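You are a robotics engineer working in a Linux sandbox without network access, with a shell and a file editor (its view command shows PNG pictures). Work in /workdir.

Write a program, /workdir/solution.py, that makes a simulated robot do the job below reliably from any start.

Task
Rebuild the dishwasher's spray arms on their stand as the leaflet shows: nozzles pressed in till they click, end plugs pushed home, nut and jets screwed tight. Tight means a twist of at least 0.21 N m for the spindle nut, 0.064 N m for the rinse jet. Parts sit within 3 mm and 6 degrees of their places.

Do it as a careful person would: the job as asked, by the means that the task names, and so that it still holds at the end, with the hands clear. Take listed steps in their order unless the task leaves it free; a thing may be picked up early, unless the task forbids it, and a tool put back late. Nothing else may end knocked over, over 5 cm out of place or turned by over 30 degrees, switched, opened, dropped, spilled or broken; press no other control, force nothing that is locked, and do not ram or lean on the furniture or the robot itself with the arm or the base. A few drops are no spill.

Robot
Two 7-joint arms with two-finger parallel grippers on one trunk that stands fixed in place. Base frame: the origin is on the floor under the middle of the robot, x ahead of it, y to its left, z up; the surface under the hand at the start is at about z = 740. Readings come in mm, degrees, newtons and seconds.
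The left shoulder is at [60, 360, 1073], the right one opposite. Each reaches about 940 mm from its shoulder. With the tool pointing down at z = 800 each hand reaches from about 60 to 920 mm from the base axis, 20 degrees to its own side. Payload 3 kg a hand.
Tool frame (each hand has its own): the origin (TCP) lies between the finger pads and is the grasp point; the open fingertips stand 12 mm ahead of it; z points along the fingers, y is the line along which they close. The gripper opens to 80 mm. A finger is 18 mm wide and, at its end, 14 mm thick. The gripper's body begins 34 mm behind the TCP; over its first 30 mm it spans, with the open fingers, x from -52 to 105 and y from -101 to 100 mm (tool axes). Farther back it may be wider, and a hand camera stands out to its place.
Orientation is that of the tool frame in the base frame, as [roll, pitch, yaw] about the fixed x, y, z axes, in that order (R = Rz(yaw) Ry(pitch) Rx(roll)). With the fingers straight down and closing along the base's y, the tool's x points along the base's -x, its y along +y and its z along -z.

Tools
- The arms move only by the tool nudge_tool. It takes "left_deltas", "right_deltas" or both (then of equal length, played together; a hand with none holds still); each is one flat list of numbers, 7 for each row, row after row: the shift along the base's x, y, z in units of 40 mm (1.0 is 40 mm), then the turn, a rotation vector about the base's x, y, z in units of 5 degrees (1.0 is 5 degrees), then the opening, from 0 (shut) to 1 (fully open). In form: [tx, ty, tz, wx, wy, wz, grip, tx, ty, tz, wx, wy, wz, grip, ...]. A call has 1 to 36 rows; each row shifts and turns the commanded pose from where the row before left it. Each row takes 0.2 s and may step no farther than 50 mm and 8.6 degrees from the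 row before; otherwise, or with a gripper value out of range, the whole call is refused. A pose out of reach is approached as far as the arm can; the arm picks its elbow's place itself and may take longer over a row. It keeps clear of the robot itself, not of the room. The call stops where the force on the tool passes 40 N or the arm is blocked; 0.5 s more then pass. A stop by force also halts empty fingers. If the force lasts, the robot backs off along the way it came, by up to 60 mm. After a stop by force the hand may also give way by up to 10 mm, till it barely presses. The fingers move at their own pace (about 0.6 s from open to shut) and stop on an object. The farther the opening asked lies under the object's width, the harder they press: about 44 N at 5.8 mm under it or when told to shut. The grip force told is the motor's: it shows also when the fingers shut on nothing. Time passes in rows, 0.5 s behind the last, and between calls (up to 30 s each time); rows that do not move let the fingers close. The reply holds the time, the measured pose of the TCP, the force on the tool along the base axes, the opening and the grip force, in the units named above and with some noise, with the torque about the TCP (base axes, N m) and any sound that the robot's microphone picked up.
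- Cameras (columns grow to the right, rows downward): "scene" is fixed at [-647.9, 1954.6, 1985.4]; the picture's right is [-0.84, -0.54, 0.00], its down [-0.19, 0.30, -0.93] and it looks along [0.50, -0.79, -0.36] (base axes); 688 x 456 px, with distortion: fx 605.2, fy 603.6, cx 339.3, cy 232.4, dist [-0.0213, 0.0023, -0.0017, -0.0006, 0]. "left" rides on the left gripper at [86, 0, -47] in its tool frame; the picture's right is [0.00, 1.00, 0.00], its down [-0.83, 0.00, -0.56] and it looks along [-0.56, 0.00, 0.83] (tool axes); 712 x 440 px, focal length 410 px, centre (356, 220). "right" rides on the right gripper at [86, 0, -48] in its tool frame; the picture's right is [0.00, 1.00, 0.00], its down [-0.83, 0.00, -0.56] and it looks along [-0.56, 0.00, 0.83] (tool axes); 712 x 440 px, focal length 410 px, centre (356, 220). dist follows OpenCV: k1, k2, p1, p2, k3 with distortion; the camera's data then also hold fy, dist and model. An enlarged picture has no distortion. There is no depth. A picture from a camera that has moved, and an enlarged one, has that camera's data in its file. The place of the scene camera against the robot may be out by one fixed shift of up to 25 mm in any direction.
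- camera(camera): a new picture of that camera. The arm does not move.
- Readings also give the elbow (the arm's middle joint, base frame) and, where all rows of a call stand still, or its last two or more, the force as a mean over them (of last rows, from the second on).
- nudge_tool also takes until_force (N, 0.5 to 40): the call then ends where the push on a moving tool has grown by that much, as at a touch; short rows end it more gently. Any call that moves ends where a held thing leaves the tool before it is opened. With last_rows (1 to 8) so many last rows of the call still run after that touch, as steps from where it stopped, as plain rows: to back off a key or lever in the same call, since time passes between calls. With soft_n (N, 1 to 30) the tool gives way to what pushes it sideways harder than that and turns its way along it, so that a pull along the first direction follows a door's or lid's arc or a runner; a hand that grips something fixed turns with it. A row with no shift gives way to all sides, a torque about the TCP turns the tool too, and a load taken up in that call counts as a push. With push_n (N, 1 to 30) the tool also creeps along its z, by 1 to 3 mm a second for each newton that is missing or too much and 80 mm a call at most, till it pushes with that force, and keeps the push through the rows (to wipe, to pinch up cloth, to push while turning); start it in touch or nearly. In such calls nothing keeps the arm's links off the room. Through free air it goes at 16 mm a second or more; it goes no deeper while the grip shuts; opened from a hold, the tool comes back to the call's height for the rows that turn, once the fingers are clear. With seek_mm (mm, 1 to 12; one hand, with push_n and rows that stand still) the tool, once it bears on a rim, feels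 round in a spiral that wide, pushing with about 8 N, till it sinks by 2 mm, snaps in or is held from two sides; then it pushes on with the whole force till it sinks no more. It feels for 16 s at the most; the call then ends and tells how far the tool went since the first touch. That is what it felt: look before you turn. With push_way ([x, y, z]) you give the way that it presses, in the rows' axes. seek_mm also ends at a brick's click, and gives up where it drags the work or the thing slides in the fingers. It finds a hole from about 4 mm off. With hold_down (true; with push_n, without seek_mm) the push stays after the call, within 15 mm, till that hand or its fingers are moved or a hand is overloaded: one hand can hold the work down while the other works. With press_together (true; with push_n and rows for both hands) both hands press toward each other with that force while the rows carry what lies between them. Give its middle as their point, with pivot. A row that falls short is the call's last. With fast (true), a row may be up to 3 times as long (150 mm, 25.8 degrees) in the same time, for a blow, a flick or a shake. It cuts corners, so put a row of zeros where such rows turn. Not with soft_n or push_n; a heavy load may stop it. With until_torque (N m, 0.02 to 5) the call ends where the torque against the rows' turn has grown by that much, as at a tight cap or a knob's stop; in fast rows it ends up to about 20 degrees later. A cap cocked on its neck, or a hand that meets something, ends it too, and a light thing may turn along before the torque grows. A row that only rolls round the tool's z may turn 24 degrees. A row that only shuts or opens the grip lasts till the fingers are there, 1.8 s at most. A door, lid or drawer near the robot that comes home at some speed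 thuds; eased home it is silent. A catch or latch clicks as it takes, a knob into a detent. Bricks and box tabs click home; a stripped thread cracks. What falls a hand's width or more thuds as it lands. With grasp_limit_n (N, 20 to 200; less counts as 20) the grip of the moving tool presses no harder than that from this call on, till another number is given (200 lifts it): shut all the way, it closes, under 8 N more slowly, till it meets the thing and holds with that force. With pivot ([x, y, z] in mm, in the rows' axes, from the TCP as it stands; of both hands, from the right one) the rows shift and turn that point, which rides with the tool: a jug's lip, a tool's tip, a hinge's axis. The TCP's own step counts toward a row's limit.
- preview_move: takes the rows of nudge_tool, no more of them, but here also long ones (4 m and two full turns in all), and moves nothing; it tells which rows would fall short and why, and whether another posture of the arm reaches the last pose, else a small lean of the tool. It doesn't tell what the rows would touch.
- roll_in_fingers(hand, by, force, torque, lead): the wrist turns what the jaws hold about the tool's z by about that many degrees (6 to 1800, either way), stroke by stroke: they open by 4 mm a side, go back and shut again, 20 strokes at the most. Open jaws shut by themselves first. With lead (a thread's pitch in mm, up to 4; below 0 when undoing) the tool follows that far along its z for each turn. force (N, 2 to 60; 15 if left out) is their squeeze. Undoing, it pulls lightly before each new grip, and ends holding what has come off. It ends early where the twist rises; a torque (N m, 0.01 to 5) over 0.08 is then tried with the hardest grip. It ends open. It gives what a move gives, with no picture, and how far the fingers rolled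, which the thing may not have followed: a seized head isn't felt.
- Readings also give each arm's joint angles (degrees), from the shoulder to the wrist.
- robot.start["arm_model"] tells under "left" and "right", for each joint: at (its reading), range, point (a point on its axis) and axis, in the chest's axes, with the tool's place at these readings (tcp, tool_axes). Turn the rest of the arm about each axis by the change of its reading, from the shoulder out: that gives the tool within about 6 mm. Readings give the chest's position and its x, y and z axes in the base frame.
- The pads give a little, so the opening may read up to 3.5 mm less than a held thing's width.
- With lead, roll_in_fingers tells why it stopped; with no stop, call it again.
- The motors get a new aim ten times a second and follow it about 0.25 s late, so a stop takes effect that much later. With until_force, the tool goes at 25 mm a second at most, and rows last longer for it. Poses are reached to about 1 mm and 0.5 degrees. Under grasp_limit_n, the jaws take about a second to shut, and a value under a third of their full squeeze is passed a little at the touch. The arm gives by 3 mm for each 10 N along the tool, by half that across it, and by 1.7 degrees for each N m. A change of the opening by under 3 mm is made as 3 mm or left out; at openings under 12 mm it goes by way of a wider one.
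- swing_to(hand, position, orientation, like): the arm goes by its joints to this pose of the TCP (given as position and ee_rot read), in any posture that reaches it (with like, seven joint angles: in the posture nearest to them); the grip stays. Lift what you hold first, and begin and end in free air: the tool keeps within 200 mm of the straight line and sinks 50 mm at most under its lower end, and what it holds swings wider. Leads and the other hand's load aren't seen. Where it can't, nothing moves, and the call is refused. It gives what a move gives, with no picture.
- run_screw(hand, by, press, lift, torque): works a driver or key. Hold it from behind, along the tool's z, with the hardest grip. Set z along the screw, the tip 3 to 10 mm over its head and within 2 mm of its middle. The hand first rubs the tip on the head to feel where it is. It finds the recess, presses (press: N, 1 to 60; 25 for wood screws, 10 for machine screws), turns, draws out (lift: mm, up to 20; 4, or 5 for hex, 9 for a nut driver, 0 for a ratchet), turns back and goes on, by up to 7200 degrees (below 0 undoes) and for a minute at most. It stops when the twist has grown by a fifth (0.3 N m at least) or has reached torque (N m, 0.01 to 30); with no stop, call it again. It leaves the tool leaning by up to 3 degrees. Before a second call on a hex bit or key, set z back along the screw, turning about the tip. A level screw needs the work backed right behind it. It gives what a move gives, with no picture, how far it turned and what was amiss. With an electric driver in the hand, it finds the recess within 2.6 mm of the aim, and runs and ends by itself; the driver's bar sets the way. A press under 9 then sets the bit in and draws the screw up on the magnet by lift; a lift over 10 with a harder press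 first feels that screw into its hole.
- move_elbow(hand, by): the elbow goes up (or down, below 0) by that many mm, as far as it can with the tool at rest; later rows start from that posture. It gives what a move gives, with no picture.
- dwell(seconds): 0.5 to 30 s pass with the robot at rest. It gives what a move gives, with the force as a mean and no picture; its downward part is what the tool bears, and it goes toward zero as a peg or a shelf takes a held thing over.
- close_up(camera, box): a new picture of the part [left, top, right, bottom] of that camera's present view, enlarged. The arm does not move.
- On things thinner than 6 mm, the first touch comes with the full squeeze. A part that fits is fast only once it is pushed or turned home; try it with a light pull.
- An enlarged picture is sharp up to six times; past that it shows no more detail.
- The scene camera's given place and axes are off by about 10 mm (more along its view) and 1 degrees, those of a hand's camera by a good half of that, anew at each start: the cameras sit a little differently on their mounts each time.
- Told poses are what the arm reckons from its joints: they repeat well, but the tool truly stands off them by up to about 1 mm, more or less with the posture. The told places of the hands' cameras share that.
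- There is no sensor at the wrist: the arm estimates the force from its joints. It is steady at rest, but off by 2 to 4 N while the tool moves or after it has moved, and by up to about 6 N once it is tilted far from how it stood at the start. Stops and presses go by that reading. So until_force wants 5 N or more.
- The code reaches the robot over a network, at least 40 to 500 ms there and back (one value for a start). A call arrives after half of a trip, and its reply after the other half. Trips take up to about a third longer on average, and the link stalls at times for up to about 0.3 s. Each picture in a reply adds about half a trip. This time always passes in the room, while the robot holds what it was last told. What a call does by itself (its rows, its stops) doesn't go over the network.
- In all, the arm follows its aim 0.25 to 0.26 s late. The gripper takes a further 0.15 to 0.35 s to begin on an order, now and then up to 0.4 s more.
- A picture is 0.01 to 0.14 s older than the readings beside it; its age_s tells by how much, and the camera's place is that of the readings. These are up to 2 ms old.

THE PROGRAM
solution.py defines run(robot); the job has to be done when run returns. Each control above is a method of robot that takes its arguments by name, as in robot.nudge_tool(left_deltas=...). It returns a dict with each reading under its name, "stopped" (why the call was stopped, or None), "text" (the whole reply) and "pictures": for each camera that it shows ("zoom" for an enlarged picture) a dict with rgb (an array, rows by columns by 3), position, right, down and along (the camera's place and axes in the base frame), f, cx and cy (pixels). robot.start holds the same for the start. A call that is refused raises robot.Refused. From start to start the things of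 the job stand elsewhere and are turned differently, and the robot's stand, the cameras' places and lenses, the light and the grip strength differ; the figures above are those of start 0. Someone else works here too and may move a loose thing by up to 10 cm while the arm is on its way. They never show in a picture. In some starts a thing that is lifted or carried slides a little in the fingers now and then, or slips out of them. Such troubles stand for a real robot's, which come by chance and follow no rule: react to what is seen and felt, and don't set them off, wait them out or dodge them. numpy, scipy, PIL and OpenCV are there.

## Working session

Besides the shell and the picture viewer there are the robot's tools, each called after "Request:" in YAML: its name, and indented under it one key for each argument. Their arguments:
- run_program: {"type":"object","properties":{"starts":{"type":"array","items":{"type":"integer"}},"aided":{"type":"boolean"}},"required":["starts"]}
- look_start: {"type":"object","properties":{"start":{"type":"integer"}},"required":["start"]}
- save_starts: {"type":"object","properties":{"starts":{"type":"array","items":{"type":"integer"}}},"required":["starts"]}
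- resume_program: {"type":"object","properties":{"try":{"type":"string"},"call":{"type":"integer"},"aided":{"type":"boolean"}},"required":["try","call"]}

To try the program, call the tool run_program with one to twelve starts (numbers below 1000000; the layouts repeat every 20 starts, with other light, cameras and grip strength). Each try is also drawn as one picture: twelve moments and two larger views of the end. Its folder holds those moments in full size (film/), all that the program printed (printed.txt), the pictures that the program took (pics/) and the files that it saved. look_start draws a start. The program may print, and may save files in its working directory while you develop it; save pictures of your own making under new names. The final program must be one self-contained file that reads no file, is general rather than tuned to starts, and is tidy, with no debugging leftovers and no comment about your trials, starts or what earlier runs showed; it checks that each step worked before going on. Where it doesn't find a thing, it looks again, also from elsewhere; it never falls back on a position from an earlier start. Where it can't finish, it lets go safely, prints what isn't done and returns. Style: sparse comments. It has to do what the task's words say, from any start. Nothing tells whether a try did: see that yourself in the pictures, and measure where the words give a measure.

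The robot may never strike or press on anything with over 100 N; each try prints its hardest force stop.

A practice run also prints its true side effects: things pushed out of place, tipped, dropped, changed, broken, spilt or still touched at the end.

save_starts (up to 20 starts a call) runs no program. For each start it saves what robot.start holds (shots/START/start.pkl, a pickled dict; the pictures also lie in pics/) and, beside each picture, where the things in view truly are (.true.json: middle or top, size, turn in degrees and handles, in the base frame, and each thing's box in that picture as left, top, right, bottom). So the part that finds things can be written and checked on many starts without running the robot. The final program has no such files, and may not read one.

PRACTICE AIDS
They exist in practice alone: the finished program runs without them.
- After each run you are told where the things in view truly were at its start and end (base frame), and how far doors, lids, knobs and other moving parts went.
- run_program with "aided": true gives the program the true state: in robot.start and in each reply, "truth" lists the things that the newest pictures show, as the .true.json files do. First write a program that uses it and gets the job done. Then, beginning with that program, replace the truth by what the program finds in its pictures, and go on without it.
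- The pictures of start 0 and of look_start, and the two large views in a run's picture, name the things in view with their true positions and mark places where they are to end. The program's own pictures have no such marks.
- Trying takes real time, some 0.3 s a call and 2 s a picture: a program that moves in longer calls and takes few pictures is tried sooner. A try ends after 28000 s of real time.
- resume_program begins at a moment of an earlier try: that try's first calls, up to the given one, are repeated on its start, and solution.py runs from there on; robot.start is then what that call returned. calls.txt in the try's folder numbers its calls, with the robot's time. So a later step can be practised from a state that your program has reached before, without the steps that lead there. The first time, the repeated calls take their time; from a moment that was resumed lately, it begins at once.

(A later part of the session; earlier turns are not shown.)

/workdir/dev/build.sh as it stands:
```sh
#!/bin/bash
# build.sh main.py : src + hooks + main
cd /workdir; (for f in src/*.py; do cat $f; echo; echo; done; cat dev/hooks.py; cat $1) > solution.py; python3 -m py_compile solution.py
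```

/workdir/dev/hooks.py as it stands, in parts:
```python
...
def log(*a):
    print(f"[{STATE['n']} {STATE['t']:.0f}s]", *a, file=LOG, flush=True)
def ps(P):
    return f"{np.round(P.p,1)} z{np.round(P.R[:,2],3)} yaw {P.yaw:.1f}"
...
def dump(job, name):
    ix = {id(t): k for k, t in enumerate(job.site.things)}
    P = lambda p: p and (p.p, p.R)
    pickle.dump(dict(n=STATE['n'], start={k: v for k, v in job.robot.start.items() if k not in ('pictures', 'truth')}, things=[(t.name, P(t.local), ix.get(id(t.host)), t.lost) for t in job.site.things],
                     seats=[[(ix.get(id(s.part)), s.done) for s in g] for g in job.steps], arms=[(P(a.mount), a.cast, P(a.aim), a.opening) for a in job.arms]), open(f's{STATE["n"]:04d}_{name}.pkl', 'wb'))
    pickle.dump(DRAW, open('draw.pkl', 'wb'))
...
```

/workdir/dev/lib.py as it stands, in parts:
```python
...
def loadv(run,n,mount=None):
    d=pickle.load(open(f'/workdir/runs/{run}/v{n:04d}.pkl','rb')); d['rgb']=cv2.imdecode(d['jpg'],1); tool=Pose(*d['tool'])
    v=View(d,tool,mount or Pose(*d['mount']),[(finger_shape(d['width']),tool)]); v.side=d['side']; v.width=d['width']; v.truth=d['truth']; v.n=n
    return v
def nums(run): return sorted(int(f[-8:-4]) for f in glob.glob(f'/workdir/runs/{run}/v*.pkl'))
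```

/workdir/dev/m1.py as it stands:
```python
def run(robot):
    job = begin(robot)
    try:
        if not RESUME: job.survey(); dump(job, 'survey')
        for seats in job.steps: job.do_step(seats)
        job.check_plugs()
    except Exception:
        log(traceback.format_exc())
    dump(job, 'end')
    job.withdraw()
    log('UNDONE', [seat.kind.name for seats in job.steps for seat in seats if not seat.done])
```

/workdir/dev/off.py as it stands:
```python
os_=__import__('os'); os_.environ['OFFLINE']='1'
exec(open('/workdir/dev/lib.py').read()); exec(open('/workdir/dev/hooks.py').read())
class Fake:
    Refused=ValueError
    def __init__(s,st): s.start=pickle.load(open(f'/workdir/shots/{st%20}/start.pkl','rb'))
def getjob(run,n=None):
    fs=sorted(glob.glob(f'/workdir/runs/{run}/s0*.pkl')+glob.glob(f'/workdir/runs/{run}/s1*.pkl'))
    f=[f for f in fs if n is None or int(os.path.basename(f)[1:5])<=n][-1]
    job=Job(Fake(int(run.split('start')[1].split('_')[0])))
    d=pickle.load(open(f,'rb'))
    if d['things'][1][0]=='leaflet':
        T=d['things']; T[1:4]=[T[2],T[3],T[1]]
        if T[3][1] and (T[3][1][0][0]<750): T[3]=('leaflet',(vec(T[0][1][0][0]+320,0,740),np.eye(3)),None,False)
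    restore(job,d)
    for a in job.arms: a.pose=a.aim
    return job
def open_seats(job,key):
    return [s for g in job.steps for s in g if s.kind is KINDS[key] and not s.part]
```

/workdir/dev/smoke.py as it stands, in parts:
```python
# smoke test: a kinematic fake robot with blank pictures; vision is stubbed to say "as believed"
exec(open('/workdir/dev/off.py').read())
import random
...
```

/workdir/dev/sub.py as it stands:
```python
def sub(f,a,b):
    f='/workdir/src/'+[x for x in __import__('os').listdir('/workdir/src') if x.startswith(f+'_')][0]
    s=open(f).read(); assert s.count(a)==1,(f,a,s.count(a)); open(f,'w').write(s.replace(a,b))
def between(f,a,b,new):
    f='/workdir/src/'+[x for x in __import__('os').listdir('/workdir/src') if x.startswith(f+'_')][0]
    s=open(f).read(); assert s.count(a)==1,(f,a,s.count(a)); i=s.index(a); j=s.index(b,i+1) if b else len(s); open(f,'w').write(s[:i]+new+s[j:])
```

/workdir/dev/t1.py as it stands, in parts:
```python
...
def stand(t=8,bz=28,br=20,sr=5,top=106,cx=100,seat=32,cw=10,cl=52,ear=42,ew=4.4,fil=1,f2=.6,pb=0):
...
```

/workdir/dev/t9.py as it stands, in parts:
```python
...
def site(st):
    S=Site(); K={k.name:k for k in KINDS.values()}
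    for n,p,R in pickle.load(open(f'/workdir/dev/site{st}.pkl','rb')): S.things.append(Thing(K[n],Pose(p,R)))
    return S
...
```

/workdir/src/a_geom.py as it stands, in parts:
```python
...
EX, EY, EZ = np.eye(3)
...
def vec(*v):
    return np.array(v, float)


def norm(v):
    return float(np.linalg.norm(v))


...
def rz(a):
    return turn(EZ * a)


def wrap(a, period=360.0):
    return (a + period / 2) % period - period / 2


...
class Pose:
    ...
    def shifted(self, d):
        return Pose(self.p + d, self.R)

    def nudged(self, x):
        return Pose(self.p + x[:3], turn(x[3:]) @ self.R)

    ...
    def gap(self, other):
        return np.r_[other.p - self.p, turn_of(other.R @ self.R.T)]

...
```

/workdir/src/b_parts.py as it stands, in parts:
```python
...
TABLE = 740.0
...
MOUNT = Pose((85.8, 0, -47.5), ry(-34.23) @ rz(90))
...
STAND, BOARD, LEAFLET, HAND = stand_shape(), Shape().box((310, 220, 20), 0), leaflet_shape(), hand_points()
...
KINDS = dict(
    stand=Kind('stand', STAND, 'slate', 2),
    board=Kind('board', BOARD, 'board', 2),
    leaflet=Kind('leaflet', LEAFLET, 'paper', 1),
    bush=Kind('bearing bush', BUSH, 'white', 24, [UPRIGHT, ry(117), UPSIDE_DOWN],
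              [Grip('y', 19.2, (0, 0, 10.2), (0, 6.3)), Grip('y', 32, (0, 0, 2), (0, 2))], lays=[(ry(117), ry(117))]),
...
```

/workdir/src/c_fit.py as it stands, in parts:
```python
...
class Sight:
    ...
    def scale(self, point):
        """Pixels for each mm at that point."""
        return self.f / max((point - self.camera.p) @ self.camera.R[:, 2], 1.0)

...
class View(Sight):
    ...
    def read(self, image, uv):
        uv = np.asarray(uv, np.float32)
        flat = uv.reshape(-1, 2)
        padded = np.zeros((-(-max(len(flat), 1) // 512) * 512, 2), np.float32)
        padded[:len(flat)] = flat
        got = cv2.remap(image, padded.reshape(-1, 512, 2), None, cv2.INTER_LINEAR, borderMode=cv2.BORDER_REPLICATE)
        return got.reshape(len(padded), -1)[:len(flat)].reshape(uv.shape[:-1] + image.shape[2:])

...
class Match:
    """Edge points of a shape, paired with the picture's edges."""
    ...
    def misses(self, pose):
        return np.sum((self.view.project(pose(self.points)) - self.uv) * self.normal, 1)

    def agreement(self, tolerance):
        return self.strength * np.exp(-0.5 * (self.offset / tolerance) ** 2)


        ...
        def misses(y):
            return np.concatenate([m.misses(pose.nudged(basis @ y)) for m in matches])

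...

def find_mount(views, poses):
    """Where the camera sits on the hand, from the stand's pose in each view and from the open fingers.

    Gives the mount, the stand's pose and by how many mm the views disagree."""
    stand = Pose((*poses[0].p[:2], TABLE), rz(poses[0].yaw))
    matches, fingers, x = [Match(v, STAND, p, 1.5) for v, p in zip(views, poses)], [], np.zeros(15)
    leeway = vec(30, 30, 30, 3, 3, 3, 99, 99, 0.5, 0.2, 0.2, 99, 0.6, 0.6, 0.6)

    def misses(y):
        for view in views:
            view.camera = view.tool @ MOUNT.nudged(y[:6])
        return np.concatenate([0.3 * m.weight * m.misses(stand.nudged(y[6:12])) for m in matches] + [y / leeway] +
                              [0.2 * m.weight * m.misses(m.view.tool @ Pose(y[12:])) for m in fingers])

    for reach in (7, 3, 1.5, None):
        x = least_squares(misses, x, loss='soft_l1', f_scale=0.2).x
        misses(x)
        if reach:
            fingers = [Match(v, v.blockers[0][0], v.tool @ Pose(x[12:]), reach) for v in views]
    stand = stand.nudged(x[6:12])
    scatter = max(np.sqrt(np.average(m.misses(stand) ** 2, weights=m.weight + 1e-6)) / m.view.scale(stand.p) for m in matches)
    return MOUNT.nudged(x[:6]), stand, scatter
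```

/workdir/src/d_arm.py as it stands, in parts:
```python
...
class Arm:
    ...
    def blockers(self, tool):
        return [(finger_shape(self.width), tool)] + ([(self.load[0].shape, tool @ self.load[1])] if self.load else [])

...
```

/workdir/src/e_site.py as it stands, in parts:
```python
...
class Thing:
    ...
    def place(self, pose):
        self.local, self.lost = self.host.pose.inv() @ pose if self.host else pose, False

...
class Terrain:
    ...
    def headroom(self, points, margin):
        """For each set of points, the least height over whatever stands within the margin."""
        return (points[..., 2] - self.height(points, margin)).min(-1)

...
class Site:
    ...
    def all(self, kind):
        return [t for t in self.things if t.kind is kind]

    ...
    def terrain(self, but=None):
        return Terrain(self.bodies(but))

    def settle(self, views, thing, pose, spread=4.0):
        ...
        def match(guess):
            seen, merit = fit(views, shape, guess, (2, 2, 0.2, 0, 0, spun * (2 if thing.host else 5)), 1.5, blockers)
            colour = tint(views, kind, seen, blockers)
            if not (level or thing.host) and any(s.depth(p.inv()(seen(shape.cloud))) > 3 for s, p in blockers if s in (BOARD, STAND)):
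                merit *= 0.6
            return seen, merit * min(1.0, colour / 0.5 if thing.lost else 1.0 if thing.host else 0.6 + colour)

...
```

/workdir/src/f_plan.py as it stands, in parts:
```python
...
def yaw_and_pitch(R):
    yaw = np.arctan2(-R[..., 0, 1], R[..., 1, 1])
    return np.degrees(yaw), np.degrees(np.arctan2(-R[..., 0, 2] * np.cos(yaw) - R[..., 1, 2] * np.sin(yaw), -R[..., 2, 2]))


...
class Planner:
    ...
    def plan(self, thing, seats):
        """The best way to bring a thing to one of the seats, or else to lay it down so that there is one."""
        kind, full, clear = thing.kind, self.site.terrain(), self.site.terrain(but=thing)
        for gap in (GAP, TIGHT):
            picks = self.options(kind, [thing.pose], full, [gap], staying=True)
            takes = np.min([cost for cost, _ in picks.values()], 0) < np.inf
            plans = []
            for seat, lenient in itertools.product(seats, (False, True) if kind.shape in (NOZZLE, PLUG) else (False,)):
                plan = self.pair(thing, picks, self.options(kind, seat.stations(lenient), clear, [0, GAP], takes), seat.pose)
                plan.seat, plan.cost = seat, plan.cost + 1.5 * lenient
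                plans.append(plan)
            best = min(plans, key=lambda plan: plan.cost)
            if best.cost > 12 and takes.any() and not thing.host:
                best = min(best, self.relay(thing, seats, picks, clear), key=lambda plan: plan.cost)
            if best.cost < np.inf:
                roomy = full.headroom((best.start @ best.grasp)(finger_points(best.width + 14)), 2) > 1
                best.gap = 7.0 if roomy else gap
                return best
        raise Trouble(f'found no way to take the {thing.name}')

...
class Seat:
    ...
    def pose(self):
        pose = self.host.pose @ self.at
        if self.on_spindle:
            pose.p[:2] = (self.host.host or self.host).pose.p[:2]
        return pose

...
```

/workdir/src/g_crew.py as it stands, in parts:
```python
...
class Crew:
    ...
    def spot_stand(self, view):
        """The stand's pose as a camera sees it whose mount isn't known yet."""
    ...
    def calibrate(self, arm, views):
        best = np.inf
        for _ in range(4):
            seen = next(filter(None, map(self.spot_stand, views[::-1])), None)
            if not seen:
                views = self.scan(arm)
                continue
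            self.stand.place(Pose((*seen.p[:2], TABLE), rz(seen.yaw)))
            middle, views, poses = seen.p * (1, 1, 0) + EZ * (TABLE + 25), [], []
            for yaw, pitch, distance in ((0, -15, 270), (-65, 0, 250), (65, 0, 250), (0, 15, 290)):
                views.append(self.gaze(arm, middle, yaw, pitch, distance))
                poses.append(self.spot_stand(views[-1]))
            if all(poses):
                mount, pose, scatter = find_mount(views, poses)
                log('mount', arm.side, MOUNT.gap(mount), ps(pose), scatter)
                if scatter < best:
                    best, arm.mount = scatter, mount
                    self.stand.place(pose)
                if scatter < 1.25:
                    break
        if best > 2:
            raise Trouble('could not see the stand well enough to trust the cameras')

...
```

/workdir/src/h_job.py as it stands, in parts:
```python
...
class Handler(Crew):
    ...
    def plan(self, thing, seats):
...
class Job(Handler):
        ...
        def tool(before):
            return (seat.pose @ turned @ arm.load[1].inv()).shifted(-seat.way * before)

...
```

```bash
cd /workdir; cat > /tmp/t5.py <<'E'
exec(open('/workdir/dev/off.py').read())
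src=open('/workdir/src/c_fit.py').read()
s=src[src.index('def find_mount'):]
s=s.replace("        if reach:\n","        if not reach: print(x.round(2),[ (len(m.points), float(m.agreement(1.0).mean().round(2))) for m in fingers], [float(round(np.sqrt(np.average(m.misses(stand.nudged(x[6:12])) ** 2, weights=m.weight + 1e-6)),2)) for m in matches])\n        if reach:\n")
exec(s)
run='038_start33'
job=getjob(run,100)
V=[loadv(run,n,MOUNT) for n in (59,61,63,65)]
print([(v.f,v.centre) for v in V])
job.stand.place(Pose((604.3,4.7,740),rz(177.3)))
poses=[job.spot_stand(v) for v in V]
for skip in range(4):
    for v in V: v.camera=v.tool@MOUNT
    idx=[i for i in range(4) if i!=skip]
    m,st,sc=find_mount([V[i] for i in idx],[poses[i] for i in idx]); print('skip',skip,MOUNT.gap(m),ps(st),sc)
    for n in (25,27,29,31,33,35,37,39,41,59,61,63,65):
        v=loadv(run,n,m); job.stand.place(st); p=job.spot_stand(v)
        if p and skip==0: print('   ',n,v.tool.p.round(0),np.round(yaw_and_pitch(v.tool.R)),st.gap(p).round(2))
E
python3 /tmp/t5.py
```

```text
[(409.8, array([355.5, 219.5])), (409.8, array([355.5, 219.5])), (409.8, array([355.5, 219.5])), (409.8, array([355.5, 219.5]))]
[-3.32 -7.38 10.55  0.17  0.45 -2.92 -1.19 -1.3  -0.04  0.02 -0.    2.83  0.15 -1.9  -0.  ] [(17, 0.64), (17, 0.69), (17, 0.6)] [0.49, 0.67, 0.78]
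skip 0 [-3.32 -7.38 10.55  0.17  0.45 -2.92] [604.2   4.7 740. ] z[-0. -0.  1.] yaw 178.3 0.5757535936983585
    25 [ 469.  382. 1059.] [ 0. 31.] [ 20.05   1.45 -27.46   0.01  -0.    -0.4 ]
    27 [ 660.  350. 1060.] [-0. 18.] [ 22.21 -11.39 -13.5   -0.01   0.    -0.17]
    29 [ 600.  100. 1061.] [  0. -20.] [ 3.37 -9.23  3.78 -0.33 -0.09  0.58]
    31 [ 620.  101. 1061.] [-0.  8.] [ 5.22 -3.9  -1.08 -0.01  0.04  0.11]
    33 [ 480.  110. 1060.] [ 0. 29.] [ 4.53  7.62 -2.58  0.6   0.03 -0.21]
    35 [517.  62. 917.] [-33. -15.] [ 1.02  1.25 -0.21 -0.59  0.43  0.16]
    37 [617.  57. 924.] [-98.   0.] [-0.18 -0.22  0.13  0.13 -0.01  0.08]
    39 [563. -27. 924.] [32.  0.] [ 0.1  -0.46 -0.16 -0.17  0.15  0.01]
    41 [588.  16. 971.] [-33.  15.] [-0.21 -0.4   0.13  0.25 -0.1  -0.09]
    59 [512.  64. 918.] [-33. -15.] [ 1.42  1.33 -0.1  -0.63  0.42  0.13]
    61 [612.  59. 924.] [-98.   0.] [ 0.02  0.08  0.02  0.13 -0.02  0.1 ]
    63 [558. -26. 925.] [32.  0.] [ 0.01  0.04 -0.05 -0.15  0.11  0.02]
    65 [584.  18. 971.] [-33.  15.] [-0.04 -0.    0.16  0.18 -0.12 -0.09]
[ -5.67 -13.76   9.62  -0.38   0.66  -4.3    3.22  -4.51   0.51   0.06   0.56   3.98   0.     0.09  -0.  ] [(22, 0.17), (22, 0.13), (22, 0.15)] [1.23, 0.66, 1.99]
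skip 1 [ -5.67 -13.76   9.62  -0.38   0.66  -4.3 ] [605.7   4.4 740.5] z[ 0.01 -0.    1.  ] yaw 179.6 1.4720920934400619
[  0.43 -12.58  12.91  -0.28  -0.22  -4.25   1.77  -2.66  -0.71  -0.52  -0.26   3.96   0.01  -0.01  -0.  ] [(6, 0.15), (6, 0.18), (6, 0.17)] [1.28, 0.5, 1.97]
skip 2 [  0.43 -12.58  12.91  -0.28  -0.22  -4.25] [604.2   6.3 739.3] z[-0.01  0.01  1.  ] yaw 179.6 1.4624913081185293
[-3.41  9.09  9.7   0.22  0.51  3.86  1.87 -4.06  0.52  0.11  0.01 -4.05  0.16  1.44 -0.  ] [(18, 0.42), (18, 0.4), (18, 0.39)] [1.21, 0.53, 0.77]
skip 3 [-3.41  9.09  9.7   0.22  0.51  3.86] [604.3   4.9 740.5] z[ 0. -0.  1.] yaw 171.6 0.8154080681938792
```

```bash
cd /workdir; cat > /tmp/t6.py <<'E'
exec(open('/workdir/dev/off.py').read())
src=open('/workdir/src/c_fit.py').read()
s=src[src.index('def find_mount'):]
s=s.replace("        if reach:\n","        if not reach: print(x.round(2),[ (len(m.points), float(m.agreement(1.0).mean().round(2))) for m in fingers], [float(round(np.sqrt(np.average(m.misses(stand.nudged(x[6:12])) ** 2, weights=m.weight + 1e-6)),2)) for m in matches])\n        if reach:\n")
s=s.replace("vec(30, 30, 30, 3, 3, 3,","vec(30, 30, 30, 3, 3, YL,")
exec(s)
run='038_start33'
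job=getjob(run,100)
for YL,ns in ((0.02,(59,61,63,65)),(3,(29,31,33,59,61,63,65)),(0.02,(29,31,33,59,61,63,65))):
    V=[loadv(run,n,MOUNT) for n in ns]
    poses=[]
    for v in V:
        job.stand.place(Pose((604.3,4.7,740),rz(175.3))); poses.append(job.spot_stand(v))
    m,st,sc=find_mount(V,poses); print(MOUNT.gap(m),ps(st),sc)
    for n in (29,31,33,59,61,63,65):
        v=loadv(run,n,m); job.stand.place(st); p=job.spot_stand(v)
        if p: print('   ',n,v.tool.p.round(0),np.round(yaw_and_pitch(v.tool.R)),st.gap(p).round(2))
E
python3 /tmp/t6.py; grep -a "^\[\(3[3-9]\|4[01]\|5[7-9]\|6[0-5]\) " runs/038_start33/log.txt | cut -c1-220; ls runs/038_start33 | head -30 | tr '\n' ' '
```

```text
[-2.3  -1.01 10.87 -0.02  0.23 -0.    1.84 -4.2   0.14 -0.01 -0.01 -0.3   0.77 -0.97  0.  ] [(16, 0.77), (16, 0.8), (16, 0.86), (16, 0.87)] [2.08, 0.52, 0.66, 1.71]
[-2.3  -1.01 10.87 -0.02  0.23 -0.  ] [604.3   4.7 740.1] z[-0.  0.  1.] yaw 175.3 1.3983287173230419
    29 [ 600.  100. 1061.] [  0. -20.] [-0.46  0.28  0.9  -0.12 -0.09  0.05]
    31 [ 620.  101. 1061.] [-0.  8.] [ 0.54 -2.29 -0.85 -0.16 -0.12  0.15]
    33 [ 480.  110. 1060.] [ 0. 29.] [ 0.05 -2.82  0.68 -0.31 -0.06  0.13]
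    59 [512.  64. 918.] [-33. -15.] [ 1.26  1.08 -0.03  0.02 -0.22  0.31]
    61 [612.  59. 924.] [-98.   0.] [-0.07 -0.01  0.05 -0.07 -0.15  0.13]
    63 [558. -26. 925.] [32.  0.] [-0.05  0.02 -0.    0.12  0.05  0.06]
    65 [584.  18. 971.] [-33.  15.] [-0.78 -1.15  0.29 -0.3   0.05 -0.01]
[-2.73 -4.06 10.35 -0.48  0.33 -0.58  5.88 -1.85  0.5   0.18 -0.17  0.61  0.06 -0.01 -0.  ] [(16, 0.03), (16, 0.05), (16, 0.03), (16, 0.16), (16, 0.05), (16, 0.08), (16, 0.02)] [0.69, 0.97, 0.72, 2.26, 0.82, 0.89, 1.29]
[-2.73 -4.06 10.35 -0.48  0.33 -0.58] [604.5   4.7 740.5] z[-0. -0.  1.] yaw 175.7 1.5216973267423775
    29 [ 600.  100. 1061.] [  0. -20.] [ 0.09 -0.6   0.45 -0.07 -0.    0.51]
    31 [ 620.  101. 1061.] [-0.  8.] [ 1.08 -1.4  -1.88  0.1   0.06  0.25]
    33 [ 480.  110. 1060.] [ 0. 29.] [ 0.5  -0.44 -1.3   0.05  0.05  0.  ]
    59 [512.  64. 918.] [-33. -15.] [ 1.15  1.35 -0.13  0.11 -0.15  0.55]
    61 [612.  59. 924.] [-98.   0.] [-0.17 -0.04 -0.   -0.22 -0.45  0.26]
    63 [558. -26. 925.] [32.  0.] [-0.31  0.13 -0.09  0.27  0.51  0.19]
    65 [584.  18. 971.] [-33.  15.] [-0.59 -0.66  0.12  0.   -0.04  0.  ]
[-2.67 -3.75 10.33 -0.45  0.31 -0.5   5.87 -1.87  0.63  0.18 -0.16  0.55 -0.02 -0.03 -0.  ] [(17, 0.06), (17, 0.07), (17, 0.04), (17, 0.14), (17, 0.05), (17, 0.08), (17, 0.05)] [0.73, 0.95, 0.78, 2.28, 0.8, 0.86, 1.29]
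[-2.67 -3.75 10.33 -0.45  0.31 -0.5 ] [604.5   4.7 740.6] z[-0. -0.  1.] yaw 175.7 1.5338101845716188
    29 [ 600.  100. 1061.] [  0. -20.] [-0.19  0.07  0.77 -0.08  0.03  0.28]
    31 [ 620.  101. 1061.] [-0.  8.] [ 1.06 -1.39 -1.9   0.08  0.04  0.22]
    33 [ 480.  110. 1060.] [ 0. 29.] [ 0.5  -0.72 -1.2   0.01  0.04  0.01]
    59 [512.  64. 918.] [-33. -15.] [ 1.17  1.36 -0.16  0.11 -0.18  0.52]
    61 [612.  59. 924.] [-98.   0.] [-0.15 -0.06 -0.05 -0.23 -0.43  0.24]
    63 [558. -26. 925.] [32.  0.] [-0.27  0.18 -0.12  0.26  0.47  0.17]
    65 [584.  18. 971.] [-33.  15.] [-0.54 -0.71  0.08 -0.03 -0.05 -0.01]
[34 60s]   . nudge_tool {'left_deltas': 12} [516.6, 62.0, 916.6] [-179.9, 15.0, 146.8] F[-1.4, 1.1, 0.2] T[-0.18, 0.01, 0.07] w80.0 g0.0 q[17, 9, 15, 138, -7, 18, 5] head pan, tilt: [-0.9, 46.4]
[36 64s]   . nudge_tool {'left_deltas': 12} [617.0, 57.3, 924.0] [180.0, -0.2, 82.1] F[-0.7, 0.5, 0.1] T[-0.08, -0.03, 0.03] w80.0 g0.0 q[8, 26, 23, 107, -13, 49, -61] head pan, tilt: [-0.9, 46.4]
[38 70s]   . nudge_tool {'left_deltas': 22} [563.2, -26.9, 924.0] [-180.0, -0.3, -147.9] F[-0.7, 0.4, 0.4] T[-0.02, 0.01, 0.02] w80.0 g0.0 q[34, 25, 4, 107, -2, 48, 71] head pan, tilt: [-0.9, 46.4]
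[40 73s]   . nudge_tool {'left_deltas': 12} [588.1, 16.1, 971.1] [179.8, -15.1, 146.9] F[-1.6, 0.1, 0.5] T[-0.03, -0.2, -0.12] w80.0 g0.0 q[23, 29, 13, 91, -6, 76, 4] head pan, tilt: [-0.9, 46.4]
[41 73s] mount left [-2.7  -5.26 11.18  0.04  0.3  -1.9 ] [604.3   4.5 739.6] z[0. 0. 1.] yaw 177.2 1.889486348854814
[57 104s] mount left [-2.64 -5.5  10.82  0.07  0.34 -2.05] [604.3   4.7 739.9] z[0. 0. 1.] yaw 177.3 1.846462712920728
[58 108s]   . nudge_tool {'left_deltas': 8} [512.3, 64.5, 917.6] [-180.0, 15.2, 146.9] F[-1.7, 1.4, 1.0] T[-0.17, -0.12, 0.0] w80.0 g0.0 q[22, 8, 10, 140, -4, 17, 3] head pan, tilt: [-0.9, 46.4]
[60 111s]   . nudge_tool {'left_deltas': 12} [611.8, 58.8, 924.4] [-179.9, 0.1, 81.6] F[-0.9, 0.5, -0.3] T[-0.13, -0.04, -0.02] w80.0 g0.1 q[12, 25, 18, 109, -10, 48, -64] head pan, tilt: [-0.9, 46.4]
[62 117s]   . nudge_tool {'left_deltas': 22} [557.7, -25.5, 924.7] [-179.9, -0.2, -148.2] F[0.1, 1.0, 1.0] T[-0.08, 0.2, -0.06] w80.0 g0.1 q[38, 24, 0, 109, 0, 48, 69] head pan, tilt: [-0.9, 46.4]
[64 120s]   . nudge_tool {'left_deltas': 12} [583.5, 17.9, 970.9] [179.7, -14.8, 146.8] F[-1.1, 0.2, 0.8] T[-0.04, -0.12, -0.08] w80.0 g0.1 q[26, 28, 9, 92, -4, 75, 3] head pan, tilt: [-0.9, 46.4]
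[65 120s] mount left [-2.88 -5.71 10.79  0.04  0.35 -2.  ] [604.3   4.7 739.9] z[0. 0. 1.] yaw 177.3 1.7888810843361675
calls.txt draw.pkl film film.png log.txt pics printed.txt s0066_survey.pkl s0095_step.pkl s0132_step.pkl s0236_step.pkl s0271_step.pkl s0292_step.pkl s0331_step.pkl s0353_step.pkl s0392_step.pkl s0417_step.pkl s0451_step.pkl s0463_step.pkl s0511_step.pkl s0536_step.pkl s0576_step.pkl s0590_step.pkl s0609_step.pkl s0640_step.pkl s0644_step.pkl s0669_step.pkl s0708_step.pkl s0716_step.pkl s0768_step.pkl 
```

```bash
cd /workdir; ls runs | sed 's/_start.*//' | sort | uniq -c | tr '\n' ' '; for r in runs/0[23]*; do [ -f $r/v0015.pkl ] && echo -n "${r#runs/} "; done; sed -n '/def nudged/,/def gap/p' src/a_geom.py; sed -n '/def gap/,/^$/p' src/a_geom.py; df -h /workdir | tail -1
```

```text
      1 002       1 003       1 004       6 005      10 006       4 007       1 008       1 009       1 010       1 011       1 012       2 013       2 014       1 015       1 016       1 017       1 018       1 019       1 020       1 021       1 022       1 023       1 024      10 025      12 026      12 027       1 028       1 029       1 030       1 031      12 032       1 033       1 034      12 035       1 036      12 038 032_start19 032_start22 032_start27 032_start30 032_start40 032_start41 032_start48 032_start49 032_start5 032_start51 032_start52 032_start53 035_start23 035_start25 035_start26 035_start28 035_start31 035_start34 035_start35 035_start36 035_start37 035_start38 035_start39 035_start44 038_start23 038_start29 038_start32 038_start33 038_start34 038_start42 038_start43 038_start44 038_start45 038_start46 038_start47 038_start50     def nudged(self, x):
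        return Pose(self.p + x[:3], turn(x[3:]) @ self.R)

    def turned(self, R, about):
        return Pose(about + R @ (self.p - about), R @ self.R)

    def spun(self, yaw, own_point):
        return self.turned(rz(yaw), self(own_point))

    def toward(self, other, share):
        return self.nudged(share * self.gap(other))

    def gap(self, other):
    def gap(self, other):
        return np.r_[other.p - self.p, turn_of(other.R @ self.R.T)]

/dev/vda        252G  8.5G   73G  11% /
```

```bash
cd /workdir; cat > /tmp/newmount.py <<'E'
def find_mount(views, poses):
    """Where the camera sits on the hand, from the stand's pose in each view and from the open fingers.

    Gives the mount, the stand's pose and by how many mm the views disagree."""
    stand = Pose((*poses[0].p[:2], TABLE), rz(poses[0].yaw))
    matches, fingers = [Match(v, STAND, p, 1.5) for v, p in zip(views, poses)], []
    # Unknown are the mount, the stand, the fingers, and how far the arm stands off its told pose in each view.
    leeway = np.r_[8, 8, 8, 0.4, 0.4, 0.4, 99, 99, 0.5, 0.1, 0.1, 99, 0.6, 0.6, 0.6, [0.6, 0.6, 0.6, 0.1, 0.1, 0.1] * len(views)]
    x = np.zeros(len(leeway))

    def misses(y):
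        for view in views:
            view.camera = view.tool @ MOUNT.nudged(y[:6])
        pixels = np.concatenate([0.3 * m.weight * m.misses(stand.nudged(y[6:12] + off)) for m, off in zip(matches, y[15:].reshape(-1, 6))] +
                                [0.3 * m.weight * m.misses(m.view.tool @ Pose(y[12:15])) for m in fingers])
        return np.r_[pixels / (1 + (pixels / 0.4) ** 2) ** 0.25, y / leeway]

    for reach in (7, 3, 1.5, None):
        x = least_squares(misses, x, x_scale=np.minimum(leeway, 3), ftol=1e-4).x
        misses(x)
        if reach:
            fingers = [Match(v, v.blockers[0][0], v.tool @ Pose(x[12:15]), reach) for v in views]
    stand = stand.nudged(x[6:12])
    scatter = max(np.sqrt(np.average(m.misses(stand) ** 2, weights=m.weight + 1e-6)) / m.view.scale(stand.p) for m in matches)
    global FX; FX=x, np.mean([m.agreement(1.0).mean() for m in fingers])
    return MOUNT.nudged(x[:6]), stand, scatter
E
cat > /tmp/t7.py <<'E'
exec(open('/workdir/dev/off.py').read())
import re,time
old=find_mount
exec(open('/tmp/newmount.py').read())
cache='/tmp/cal.pkl'; C=pickle.load(open(cache,'rb')) if os.path.exists(cache) else {}
runs=sorted(os.path.basename(os.path.dirname(f)) for f in glob.glob('/workdir/runs/03[258]*/v0015.pkl'))
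rows=[]
for run in runs:
    job=None; got={}
    for line in open(f'/workdir/runs/{run}/log.txt',errors='ignore'):
        m=re.match(r'\[(\d+) \d+s\] mount (\w+) \[(.*?)\] \[(.*?)\].*yaw (\S+) (\S+)',line)
        if m and m[2] not in got: got[m[2]]=int(m[1]),np.array(m[3].split(),float),np.array(m[4].split(),float),float(m[5]),float(m[6])
    out=[]
    for side,(n,gap,p,yaw,sc) in got.items():
        ns=[k for k in nums(run) if k<=n][-4:]
        V=[loadv(run,k,MOUNT) for k in ns]
        if (run,side) not in C:
            job=job or getjob(run,100)
            job.stand.place(Pose(p,rz(yaw))); C[run,side]=[(q.p,q.R) for q in map(job.spot_stand,V)]
        t=time.time(); mnt,st,s=find_mount(V,[Pose(*q) for q in C[run,side]]); t=time.time()-t
        out.append((yaw,st.yaw,p,st.p))
        rows.append(np.r_[gap,MOUNT.gap(mnt),FX[1],s,FX[0][12:15]])
        if FX[1]<0.6 or s>1 or '33' in run[-2:]: print(run,side,gap,MOUNT.gap(mnt).round(2),'fing',FX[0][12:15].round(2),round(FX[1],2),'sc',round(s,2),round(t,1),'s')
    got=out
    rows[-1]=np.r_[rows[-1]]; C.setdefault('d',{})[run]=(wrap(2*(out[0][0]-out[1][0]))/2,wrap(2*(out[0][1]-out[1][1]))/2,norm(out[0][2]-out[1][2]),norm(out[0][3]-out[1][3]))
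pickle.dump(C,open(cache,'wb'))
a=np.array(rows); print('old std',a[:,:6].std(0).round(2),'new',a[:,6:12].std(0).round(2),'finger agree',np.percentile(a[:,12],[0,10,50]).round(2),'scatter',np.percentile(a[:,13],[50,90,100]).round(2),'finger off',a[:,14:].mean(0).round(2),a[:,14:].std(0).round(2))
d=np.array(list(C['d'].values())); print('left-right rms: yaw old,new, pos old,new',np.sqrt((d**2).mean(0)).round(2),np.abs(d).max(0).round(2))
print('diff old-new',np.sqrt(((a[:,:6]-a[:,6:12])**2).mean(0)).round(2))
E
time python3 /tmp/t7.py
```

```text
038_start33 right [-11.72  -4.22  10.61  -0.07  -0.     0.07] [-11.77  -3.86  11.13  -0.04  -0.02   0.15] fing [0.2  0.01 0.  ] 0.83 sc 0.51 0.3 s
038_start33 left [-2.7  -5.26 11.18  0.04  0.3  -1.9 ] [-2.77 -0.58 10.79  0.11  0.3  -0.16] fing [ 0.35 -0.31  0.  ] 0.84 sc 1.51 0.2 s
old std [4.55 3.15 6.04 0.29 0.37 0.47] new [4.51 3.06 5.99 0.26 0.33 0.21] finger agree [0.66 0.78 0.82] scatter [0.56 0.69 1.51] finger off [ 0.31  0.03 -0.11] [0.1  0.15 0.15]
left-right rms: yaw old,new, pos old,new [0.39 0.28 0.91 0.77] [1.8  0.71 1.58 1.52]
diff old-new [0.31 0.83 0.4  0.04 0.06 0.33]
real	1m37.587s
user	1m59.978s
sys	0m1.498s
```

```bash
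cd /workdir; cp -r src /tmp/src_bak9; cat > /tmp/e.py <<'E'
exec(open('/workdir/dev/sub.py').read())
s=open('/workdir/src/c_fit.py').read()
new=open('/tmp/newmount.py').read().replace("    global FX; FX=x, np.mean([m.agreement(1.0).mean() for m in fingers])\n","")
i=s.index('def find_mount'); rest=s[i:]
j=rest.index('return MOUNT.nudged(x[:6]), stand, scatter\n')+len('return MOUNT.nudged(x[:6]), stand, scatter\n')
open('/workdir/src/c_fit.py','w').write(s[:i]+new+rest[j:])
sub('g','if scatter < 1.25:','if scatter < 2:')
sub('g','if best > 2:','if best > 3.5:')
sub('e','(2, 2, 0.2, 0, 0, spun','(2, 2, 0.2 * (shape is not BOARD), 0, 0, spun')
sub('f',"""        kind, full, clear = thing.kind, self.site.terrain(), self.site.terrain(but=thing)
""","""        kind, clear = thing.kind, self.site.terrain(but=thing)
        sunk = -clear.headroom(thing.pose(thing.shape.cloud), 0)
        if 0 < sunk < 2 and not thing.host:
            thing.place(thing.pose.shifted(sunk * EZ))
        full = self.site.terrain()
""")
E
python3 /tmp/e.py; dev/build.sh dev/m1.py; cat > /tmp/t1.py <<'E'
exec(open('/workdir/dev/off.py').read())
job=getjob('038_start33',794)
ring=job.site.all(KINDS['ring'])[0]
p=job.planner.plan(ring,open_seats(job,'ring')); print(p.cost,ps(ring.pose))
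E
python3 /tmp/t1.py; sed -n '1,330p' src/h_job.py
```

```text
2.977939436446589 [ 600.7 -241.5  760.4] z[0. 0. 1.] yaw 0.0
# ---------------------------------------------------------------- taking and laying down

class Handler(Crew):
    def hover(self, tool, height):
        """A pose over a tool pose from which the camera sees its place well."""
        yaw, pitch = yaw_and_pitch(tool.R)
        camera = tool.R @ MOUNT.p
        height = max(height, 0.55 * norm(camera[:2]) - camera[2])
        return tool.shifted(EZ * height + rz(yaw) @ EX * 30 * max(0, np.sin(np.radians(pitch))))

    def vantage(self, arm, start, points, share=1.0, bodies=()):
        """The nearest pose to start from which the camera sees that share of the points; if need be with the camera raised."""
        terrain, inward, (yaw, pitch) = self.site.terrain(), unit(arm.pivots[0] - start.p), yaw_and_pitch(start.R)
        shifts = sorted(grid((120, 120, 20), 20, rz(yaw)) + 20 * EZ, key=lambda s: norm(s) - 0.2 * s @ inward)
        for more, shift in itertools.product((0, 15, 30) if pitch < 0 else (0,), shifts):
            pose = Pose(start.p + shift, start.R @ ry(more))
            if arm.would_see(pose, points, bodies) >= share and terrain.headroom(pose(arm.outline()), 15) > 10:
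                if arm.solve([pose])[1][0] > 4:
                    return pose
        return start.shifted(20 * EZ)

    def feasible(self, plan, thing):
        arm, pick, place = plan.arm, plan.start @ plan.grasp, plan.goal @ plan.grasp
        there = self.route(arm, arm.aim, self.hover(pick, 45)) + [pick]
        on = self.route(arm, pick, self.hover(place, 60), (thing, plan.grasp.inv())) + [place]
        back = (arm.pivots[0] - place.p) * (1, 1, 0)
        clear = place.p + 130 * EZ + unit(back) * np.clip(norm(back) - 600, 0, 200)
        on += arm.glide(self.hover(place, 60), Pose(clear, stance(yaw_and_pitch(place.R)[0])))
        places = [place.shifted(s.p - plan.goal.p) for s in plan.seat.stations()] if plan.seat else [place]
        for path, tools, pose in ((there, [pick], plan.start), (there + on, places, plan.goal)):
            step = 1 + len(path) // 30
            if arm.solve(tools)[1].min() < 1.5 or not arm.can([p for k, p in enumerate(path) if k % step == 0 or p in (pick, place)]):
                self.planner.shun(arm, pose(thing.shape.middle), tools[0].R, 10.0)
                return False
        return True

    def plan(self, thing, seats):
        for _ in range(12):
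            plan = self.planner.plan(thing, seats)
            log('plan', thing.name, plan.arm.side, round(plan.cost, 1), 'final' if plan.seat else 'RELAY', thing.pose.p, np.round(yaw_and_pitch((plan.start @ plan.grasp).R)), plan.goal.p, np.round(yaw_and_pitch((plan.goal @ plan.grasp).R)), plan.grasp.p, plan.width, plan.gap)
            self.call_out(plan.arm)
            if plan.arm.contorted:
                log('CONTORTED', plan.arm.joints)
                self.rise(plan.arm)
            if self.feasible(plan, thing):
                return plan
        raise Trouble(f'the {thing.name} is out of reach')

    def find_under(self, arm, thing, wide):
        """Measures a thing from just above it. Gives whether it is where it was; if not, it is searched for."""
        if thing.host:
            bearer, there = self.stand, self.sight_mounted(thing, wide)
        else:
            self.sight_near(wide, thing.middle, but=thing)
            bearer, there = thing, self.sight(thing, [wide], 8)
            if there and thing.shape.radius < 50:
                self.sight(thing, [arm.look(around(thing.middle, thing.shape.radius))], 7)
        if not there:
            bearer.lose()
            self.search(bearer, [wide])
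        return there

    def look_across(self, thing):
        """A lying plug rests on its head or is tipped onto its tongue, which shows from the side."""
        arm = self.nearest_arm(thing.middle)
        arm.opening = 80.0
        return self.find_under(arm, thing, self.gaze(arm, thing.middle, arm.sideways(thing.pose), -15, 170))

    def approach(self, thing, seats):
        """Brings a hand over the thing, and looks till the plan suits what is there."""
        plan = self.plan(thing, seats)
        for _ in range(5):
            arm, before, over = plan.arm, thing.pose, self.hover(plan.start @ plan.grasp, 45)
            arm.opening = min(plan.width + 30, 80)
            if thing.shape.radius < 50 and not thing.host:
                over = self.vantage(arm, over, thing.pose(thing.kind.core), 0.8, self.site.bodies(but=thing))
            self.travel(arm, over)
            if self.find_under(arm, thing, arm.look()) and angle(before.R[2], thing.pose.R[2]) < 5 and norm(before.gap(thing.pose)) < 20:
                plan.start = thing.pose @ before.inv() @ plan.start
                tool, terrain = plan.start @ plan.grasp, self.site.terrain()
                for plan.gap in (plan.gap, GAP, TIGHT):
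                    if self.planner.crowding(terrain, tool.p[None], tool.R[None], np.array([plan.width]), [plan.gap])[0] < np.inf:
                        return plan
            plan = self.plan(thing, seats)
        raise Trouble(f'found no free grasp on the {thing.name}')

    def grip(self, thing, plan):
        arm, tool = plan.arm, plan.start @ plan.grasp
        arm.opening = plan.width + 2 * plan.gap
        self.travel(arm, tool.shifted(EZ * 24), margin=3)
        arm.close_in(tool.shifted(EZ * 24), 0.6)
        blocked = arm.press(tool.p - arm.pose.p, 9, 4)
        if not blocked:
            arm.move(tool, within=0.5)
            arm.set_jaws(0)
        log('grip', thing.name, arm.width, plan.width, tool.gap(arm.pose))
        if blocked or not -3.8 - 3 * (not plan.seat) < arm.width - plan.width < 1.4:
            self.planner.shun(arm, plan.start(thing.shape.middle), tool.R, 1.0)
            raise Trouble(f'the fingers did not close on the {thing.name}')
        held, planned = arm.pose.inv() @ plan.start, plan.grasp.inv()
        arm.load, thing.held = (thing, Pose((held.p[0], planned.p[1], held.p[2]), planned.R)), True
        arm.came_from = tool

    def check_load(self, arm):
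        """Measures where the part sits in the fingers: it may have slid down, and a long one may have tipped."""
        (thing, held), shape = arm.load, arm.load[0].shape
        arm.check_hold()
        view = arm.look(around((arm.pose @ held)(shape.middle), shape.radius + 3))
        view.blockers.pop()
        bodies, tool, long = self.site.bodies(), view.tool, shape.radius > 50
        # The distance from the camera is hard to see, so a part is only shifted across the line of sight.
        sight, across = unit((tool @ held)(shape.middle) - view.camera.p), tool.R[:, 1]
        axes = np.column_stack([np.cross(across, sight), across, sight])

        def measure(guess, doubt):
            pose, merit = fit([view], shape, guess, (0.4, 0.4, 0.3 * long, 0, long, 0), 1.5, bodies, axes)
            log('   hyp', held.gap(tool.inv() @ pose), round(merit, 2))
            return merit - doubt, merit, pose

        def slid(tilt):
            guess = tool @ Pose(EZ * PAD, ry(tilt)) @ held.shifted(-EZ * PAD)
            return home_in([view], shape, guess.shifted(-7.5 * EZ), (6 * long, 0, 10.5), 1.5, 0, bodies, rz(yaw_and_pitch(tool.R)[0]))

        found = [measure(tool @ held, 0)]
        if found[0][0] < 0.6:
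            found += [measure(slid(tilt), 0.12) for tilt in (range(-10, 11, 2) if long else [0])]
        _, merit, seen = max(found, key=lambda f: f[0])
        log('load', view.n, thing.name, held.gap(view.tool.inv() @ seen), round(merit, 2), arm.width)
        DRAW.append((view.n, thing.name, seen.p, seen.R))
        if merit > SURE + 0.1 * (seen is not found[0][2]):
            arm.load = thing, tool.inv() @ seen

    def let_go(self, arm, pose):
        thing = arm.load[0]
        arm.set_jaws(arm.width + 7)
        thing.held, arm.load = False, None
        thing.place(pose)
        arm.back_off(EZ * 25)

    def lay(self, arm, tool, lands):
        self.travel(arm, self.hover(tool, 30))
        arm.move(tool.shifted(EZ * 10))
        arm.press(EZ * -18, 5, 1.2)
        log('laid', tool.gap(arm.pose), arm.force)
        arm.move(arm.pose.shifted(EZ * 0.5))
        self.let_go(arm, lands)

    def rise(self, arm):
        if arm.pose.p[2] < 980:
            arm.back_off(EZ * (980 - arm.pose.p[2]))
        if arm.contorted and arm.pose.p[2] > 950:
            arm.unwind()

    def recover(self, arm):
        """After trouble: brings the hand up, and lays a held part back where it came from."""
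        if arm.parked and not arm.load:
            return
        arm.ease()
        if arm.load and arm.load[0].host:
            self.let_go(arm, arm.pose @ arm.load[1])
        elif arm.load and arm.width < 6:
            thing, arm.load = arm.load[0], None
            thing.place(arm.pose)
            thing.lose()
        elif not arm.load and arm.opening == 0:
            arm.set_jaws(arm.width + 8)
        self.rise(arm)
        if arm.load:
            self.lay(arm, arm.came_from, arm.load[0].pose)
            self.rise(arm)

    def topple(self, thing):
        """Tips a spray arm that lies on its side back onto its underside, with the shut fingertips against its hub."""
        arm, hub = self.nearest_arm(thing.middle), thing.shape.hulls[1]

        def stroke(tool_yaw):
            way = unit(-thing.pose.R[:, 2] * (1, 1, 0))
            face = thing.pose(EZ * hub[:, 2].max())
            tip = vec(*face[:2], thing.pose(hub)[:, 2].max() - 8)
            start = Pose(tip + 12 * EZ - way * 15, stance(heading(way) + tool_yaw))
            return start, start.shifted(way * 27)

        terrain = self.site.terrain(but=thing)
        free = [yaw for yaw in (0, 180) if arm.solve(stroke(yaw))[1].min() > 4
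                and min(terrain.headroom(pose(np.vstack([HAND, finger_points(0)])), 2) for pose in stroke(yaw)) > 1]
        if not free:
            raise Trouble(f'found no way to turn the {thing.name} over')
        arm.opening = 40.0
        self.travel(arm, self.hover(stroke(free[0])[0], 60))
        if self.sight(thing, [arm.look()], 8):
            start, end = stroke(free[0])
            arm.opening = 0.0
            arm.move(start.shifted(EZ * 20), within=0.7)
            if not arm.press(EZ * -20, 7, 3):
                arm.press(end.p - start.p, 12, 3)
            arm.back_off(EZ * 60)
        thing.lose()


# ---------------------------------------------------------------- the job

class Job(Handler):
    def __init__(self, robot):
        super().__init__(robot)
        stand = self.stand
        self.wash, rinse = (next(t for t in self.site.things if t.shape is s) for s in (WASH_ARM, RINSE_ARM))
        wash, self.shifted = self.wash, False
        self.steps = [[Seat('bush', stand, (0, 0, 30), 77)], [Seat('wash', stand, (0, 0, 34), 73)],
                      *[[Seat(colour, wash, (x, 0, 18), 7) for x in xs] for colour, xs in WASH_HOLES.items()],
                      [Seat('plug', wash, (k * 159, 0, 9), 16, ry(-90 * k)) for k in (-1, 1)],
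                      [Seat('coupling', wash, (0, 0, 18), 55)], [Seat('rinse', wash, (0, 0, 38), 35, rz(90))],
                      [Seat('ring', stand, (0, 0, 88), 19)], [Seat('nut', stand, (0, 0, 96), 11)],
                      [Seat('jet', rinse, (x, 0, 12), 6) for x in RINSE_HOLES]]

    def find_stand(self, views=()):
        self.stand.lose()
        self.search(self.stand, views)
        for seat in (seats[0] for seats in self.steps if seats[0].kind.shape in (WASH_ARM, RINSE_ARM) and seats[0].done):
            seat.part.place(Pose(seat.pose.p, rz(seat.part.pose.yaw)))

    def arrive(self, arm, tool):
        """Comes down to a pose by the stand once that is seen from above. Gives whether it was still there."""
        self.travel(arm, aloft(tool, arm.outline()))
        view = arm.look()
        if self.sight(self.stand, [view], 5) is False:
            self.find_stand([view])
            return False
        self.travel(arm, tool)
        return True

    def aim_at(self, arm, seat):
        """Measures the seat from where the hand is. Gives whether it is there."""
        wide = arm.look()
        on_stand = self.sight(self.stand, [wide], 5)
        if seat.host is not self.stand:
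            on_stand = self.sight(seat.host, [wide], 5) or (seat.on_spindle and on_stand)
        if not on_stand:
            return False
        close, bearer = arm.look(around(seat.mouth, 14)), self.stand if seat.on_spindle else seat.host
        # In a flat view a slight error in height is a large one along the bench, so the height is measured too.
        bodies, mouth = self.site.bodies(but=bearer), bearer.pose.inv()(seat.mouth)
        pose = fit([wide], bearer.shape, bearer.pose, (3, 3, 1.5, 0.3, 0.3, 1), 2, bodies)[0]
        pose = fit([wide, close], bearer.shape, pose, (2, 2, 1, 0.2, 0.2, 1), 1.2, bodies)[0]
        pose, merit = fit([close], bearer.shape, pose, (1, 1, 0, 0, 0, 0), 0.8, bodies)
        log('mouth', close.n, bearer.name, pose(mouth) - seat.mouth, round(merit, 2))
        DRAW.append((close.n, bearer.name, pose.p, pose.R))
        if merit > 0.35:
            bearer.place(bearer.pose.shifted((pose(mouth) - seat.mouth) * (1, 1, 0)))
        return merit > 0.35

    def entered(self, arm, seat):
        """Whether a held nozzle is seen to stand in its hole."""
        view, bodies = arm.look(around(seat.pose.p + 8 * EZ, 16)), self.site.bodies()
        view.blockers.pop()
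        pose = home_in([view], NOZZLE, seat.pose.shifted(4 * EZ), (1, 1, 3.5), 0.5, 0, bodies)
        pose, merit = fit([view], NOZZLE, pose, (0.5, 0.5, 0.5, 1.5, 1.5, 0), 1.5, bodies)
        log('entered', view.n, seat.pose.gap(pose), round(merit, 2))
        DRAW.append((view.n, 'blue nozzle', pose.p, pose.R))
        return merit > SURE and seat.short(pose) < 5.5

    def drive(self, arm, seat):
        """Moves the held part home from just before its hole or shaft. Gives whether it got there."""
        shape, way = seat.kind.shape, seat.way

        def short():
            return seat.short(arm.pose @ arm.load[1])

        def advance(to, force, step):
            # The arm gives more along the tool than across it, so a firm push with a slanting tool has to lean.
            share = arm.pose.R[:, 2] @ way
            lean = 0.3 * share * (arm.pose.R[:, 2] - share * way) * (force > 10)
            touched = arm.press((way + lean) * (short() - to), force, step)
            log('advance', to, force, touched, round(short(), 1), arm.force, arm.clicked)
            arm.check_hold()
            return touched

        # The fingertips may meet the host before the part is home.
        spare = self.site.terrain().headroom(arm.pose.shifted(way * short())(finger_points(arm.width)), 0)
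        arm.clicked = False
        for attempt in range(4):
            if shape is NOZZLE:
                advance(1, 8, 1.2)
                if short() < 8.5:
                    advance(-9, 24, 1.5)
                if arm.clicked or short() < 4.5 and (arm.load[0].host or self.entered(arm, seat)):
                    return True
                if short() < 4.5:
                    arm.back_off(EZ * 15)
                    raise Trouble(f'the {seat.kind.name} missed its hole')
            elif shape is PLUG:
                if advance(1, 6, 1.2) and 5 < short() < 14:
                    advance(1, 10, 1.0)
                touched = short() < 5 and advance(-10, 11, 1.0)
                if short() < 14:
                    return short() < 3.5 and (touched or short() > -8.5)
            elif shape in THREADS:
                touched = advance(-3, 6, 1.0)
                if shape is NUT or short() < 4.6:
                    return touched or short() > -1.5
            else:
                if short() < seat.lead - 5 or not advance(seat.lead - 6, 7, 1.2):
                    if short() < 16 or not advance(14, 7, 3):
                        advance(-5, 7, 1.5)
                if short() < 3.2 - min(spare, 0):
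                    return short() > -4
            arm.ease()
            if attempt and shape in (COUPLING, RINSE_ARM) and short() < 12:
                part = arm.pose @ arm.load[1]
                arm.move(Pose(part.p + 2 * EZ, rz(3.0 * attempt * (-1) ** attempt) @ part.R) @ arm.load[1].inv())
            arm.feel(way)
        return False

    def insert(self, thing, plan):
        arm, seat = plan.arm, plan.seat
        turned = seat.pose.inv() @ plan.goal

        def tool(before):
            return (seat.pose @ turned @ arm.load[1].inv()).shifted(-seat.way * before)

        for _ in range(3):
            marks = around(seat.mouth, 10)
            if seat.on_spindle and thing.shape.radius < 50:
                marks = np.vstack([marks, self.stand.pose(EZ * BOSS_TOP)])
            if not self.arrive(arm, self.vantage(arm, self.hover(tool(seat.lead + 6), 22), marks)):
                continue
            self.check_load(arm)
            if not self.aim_at(arm, seat):
                self.find_stand()
                continue
            terrain = self.site.terrain()
```

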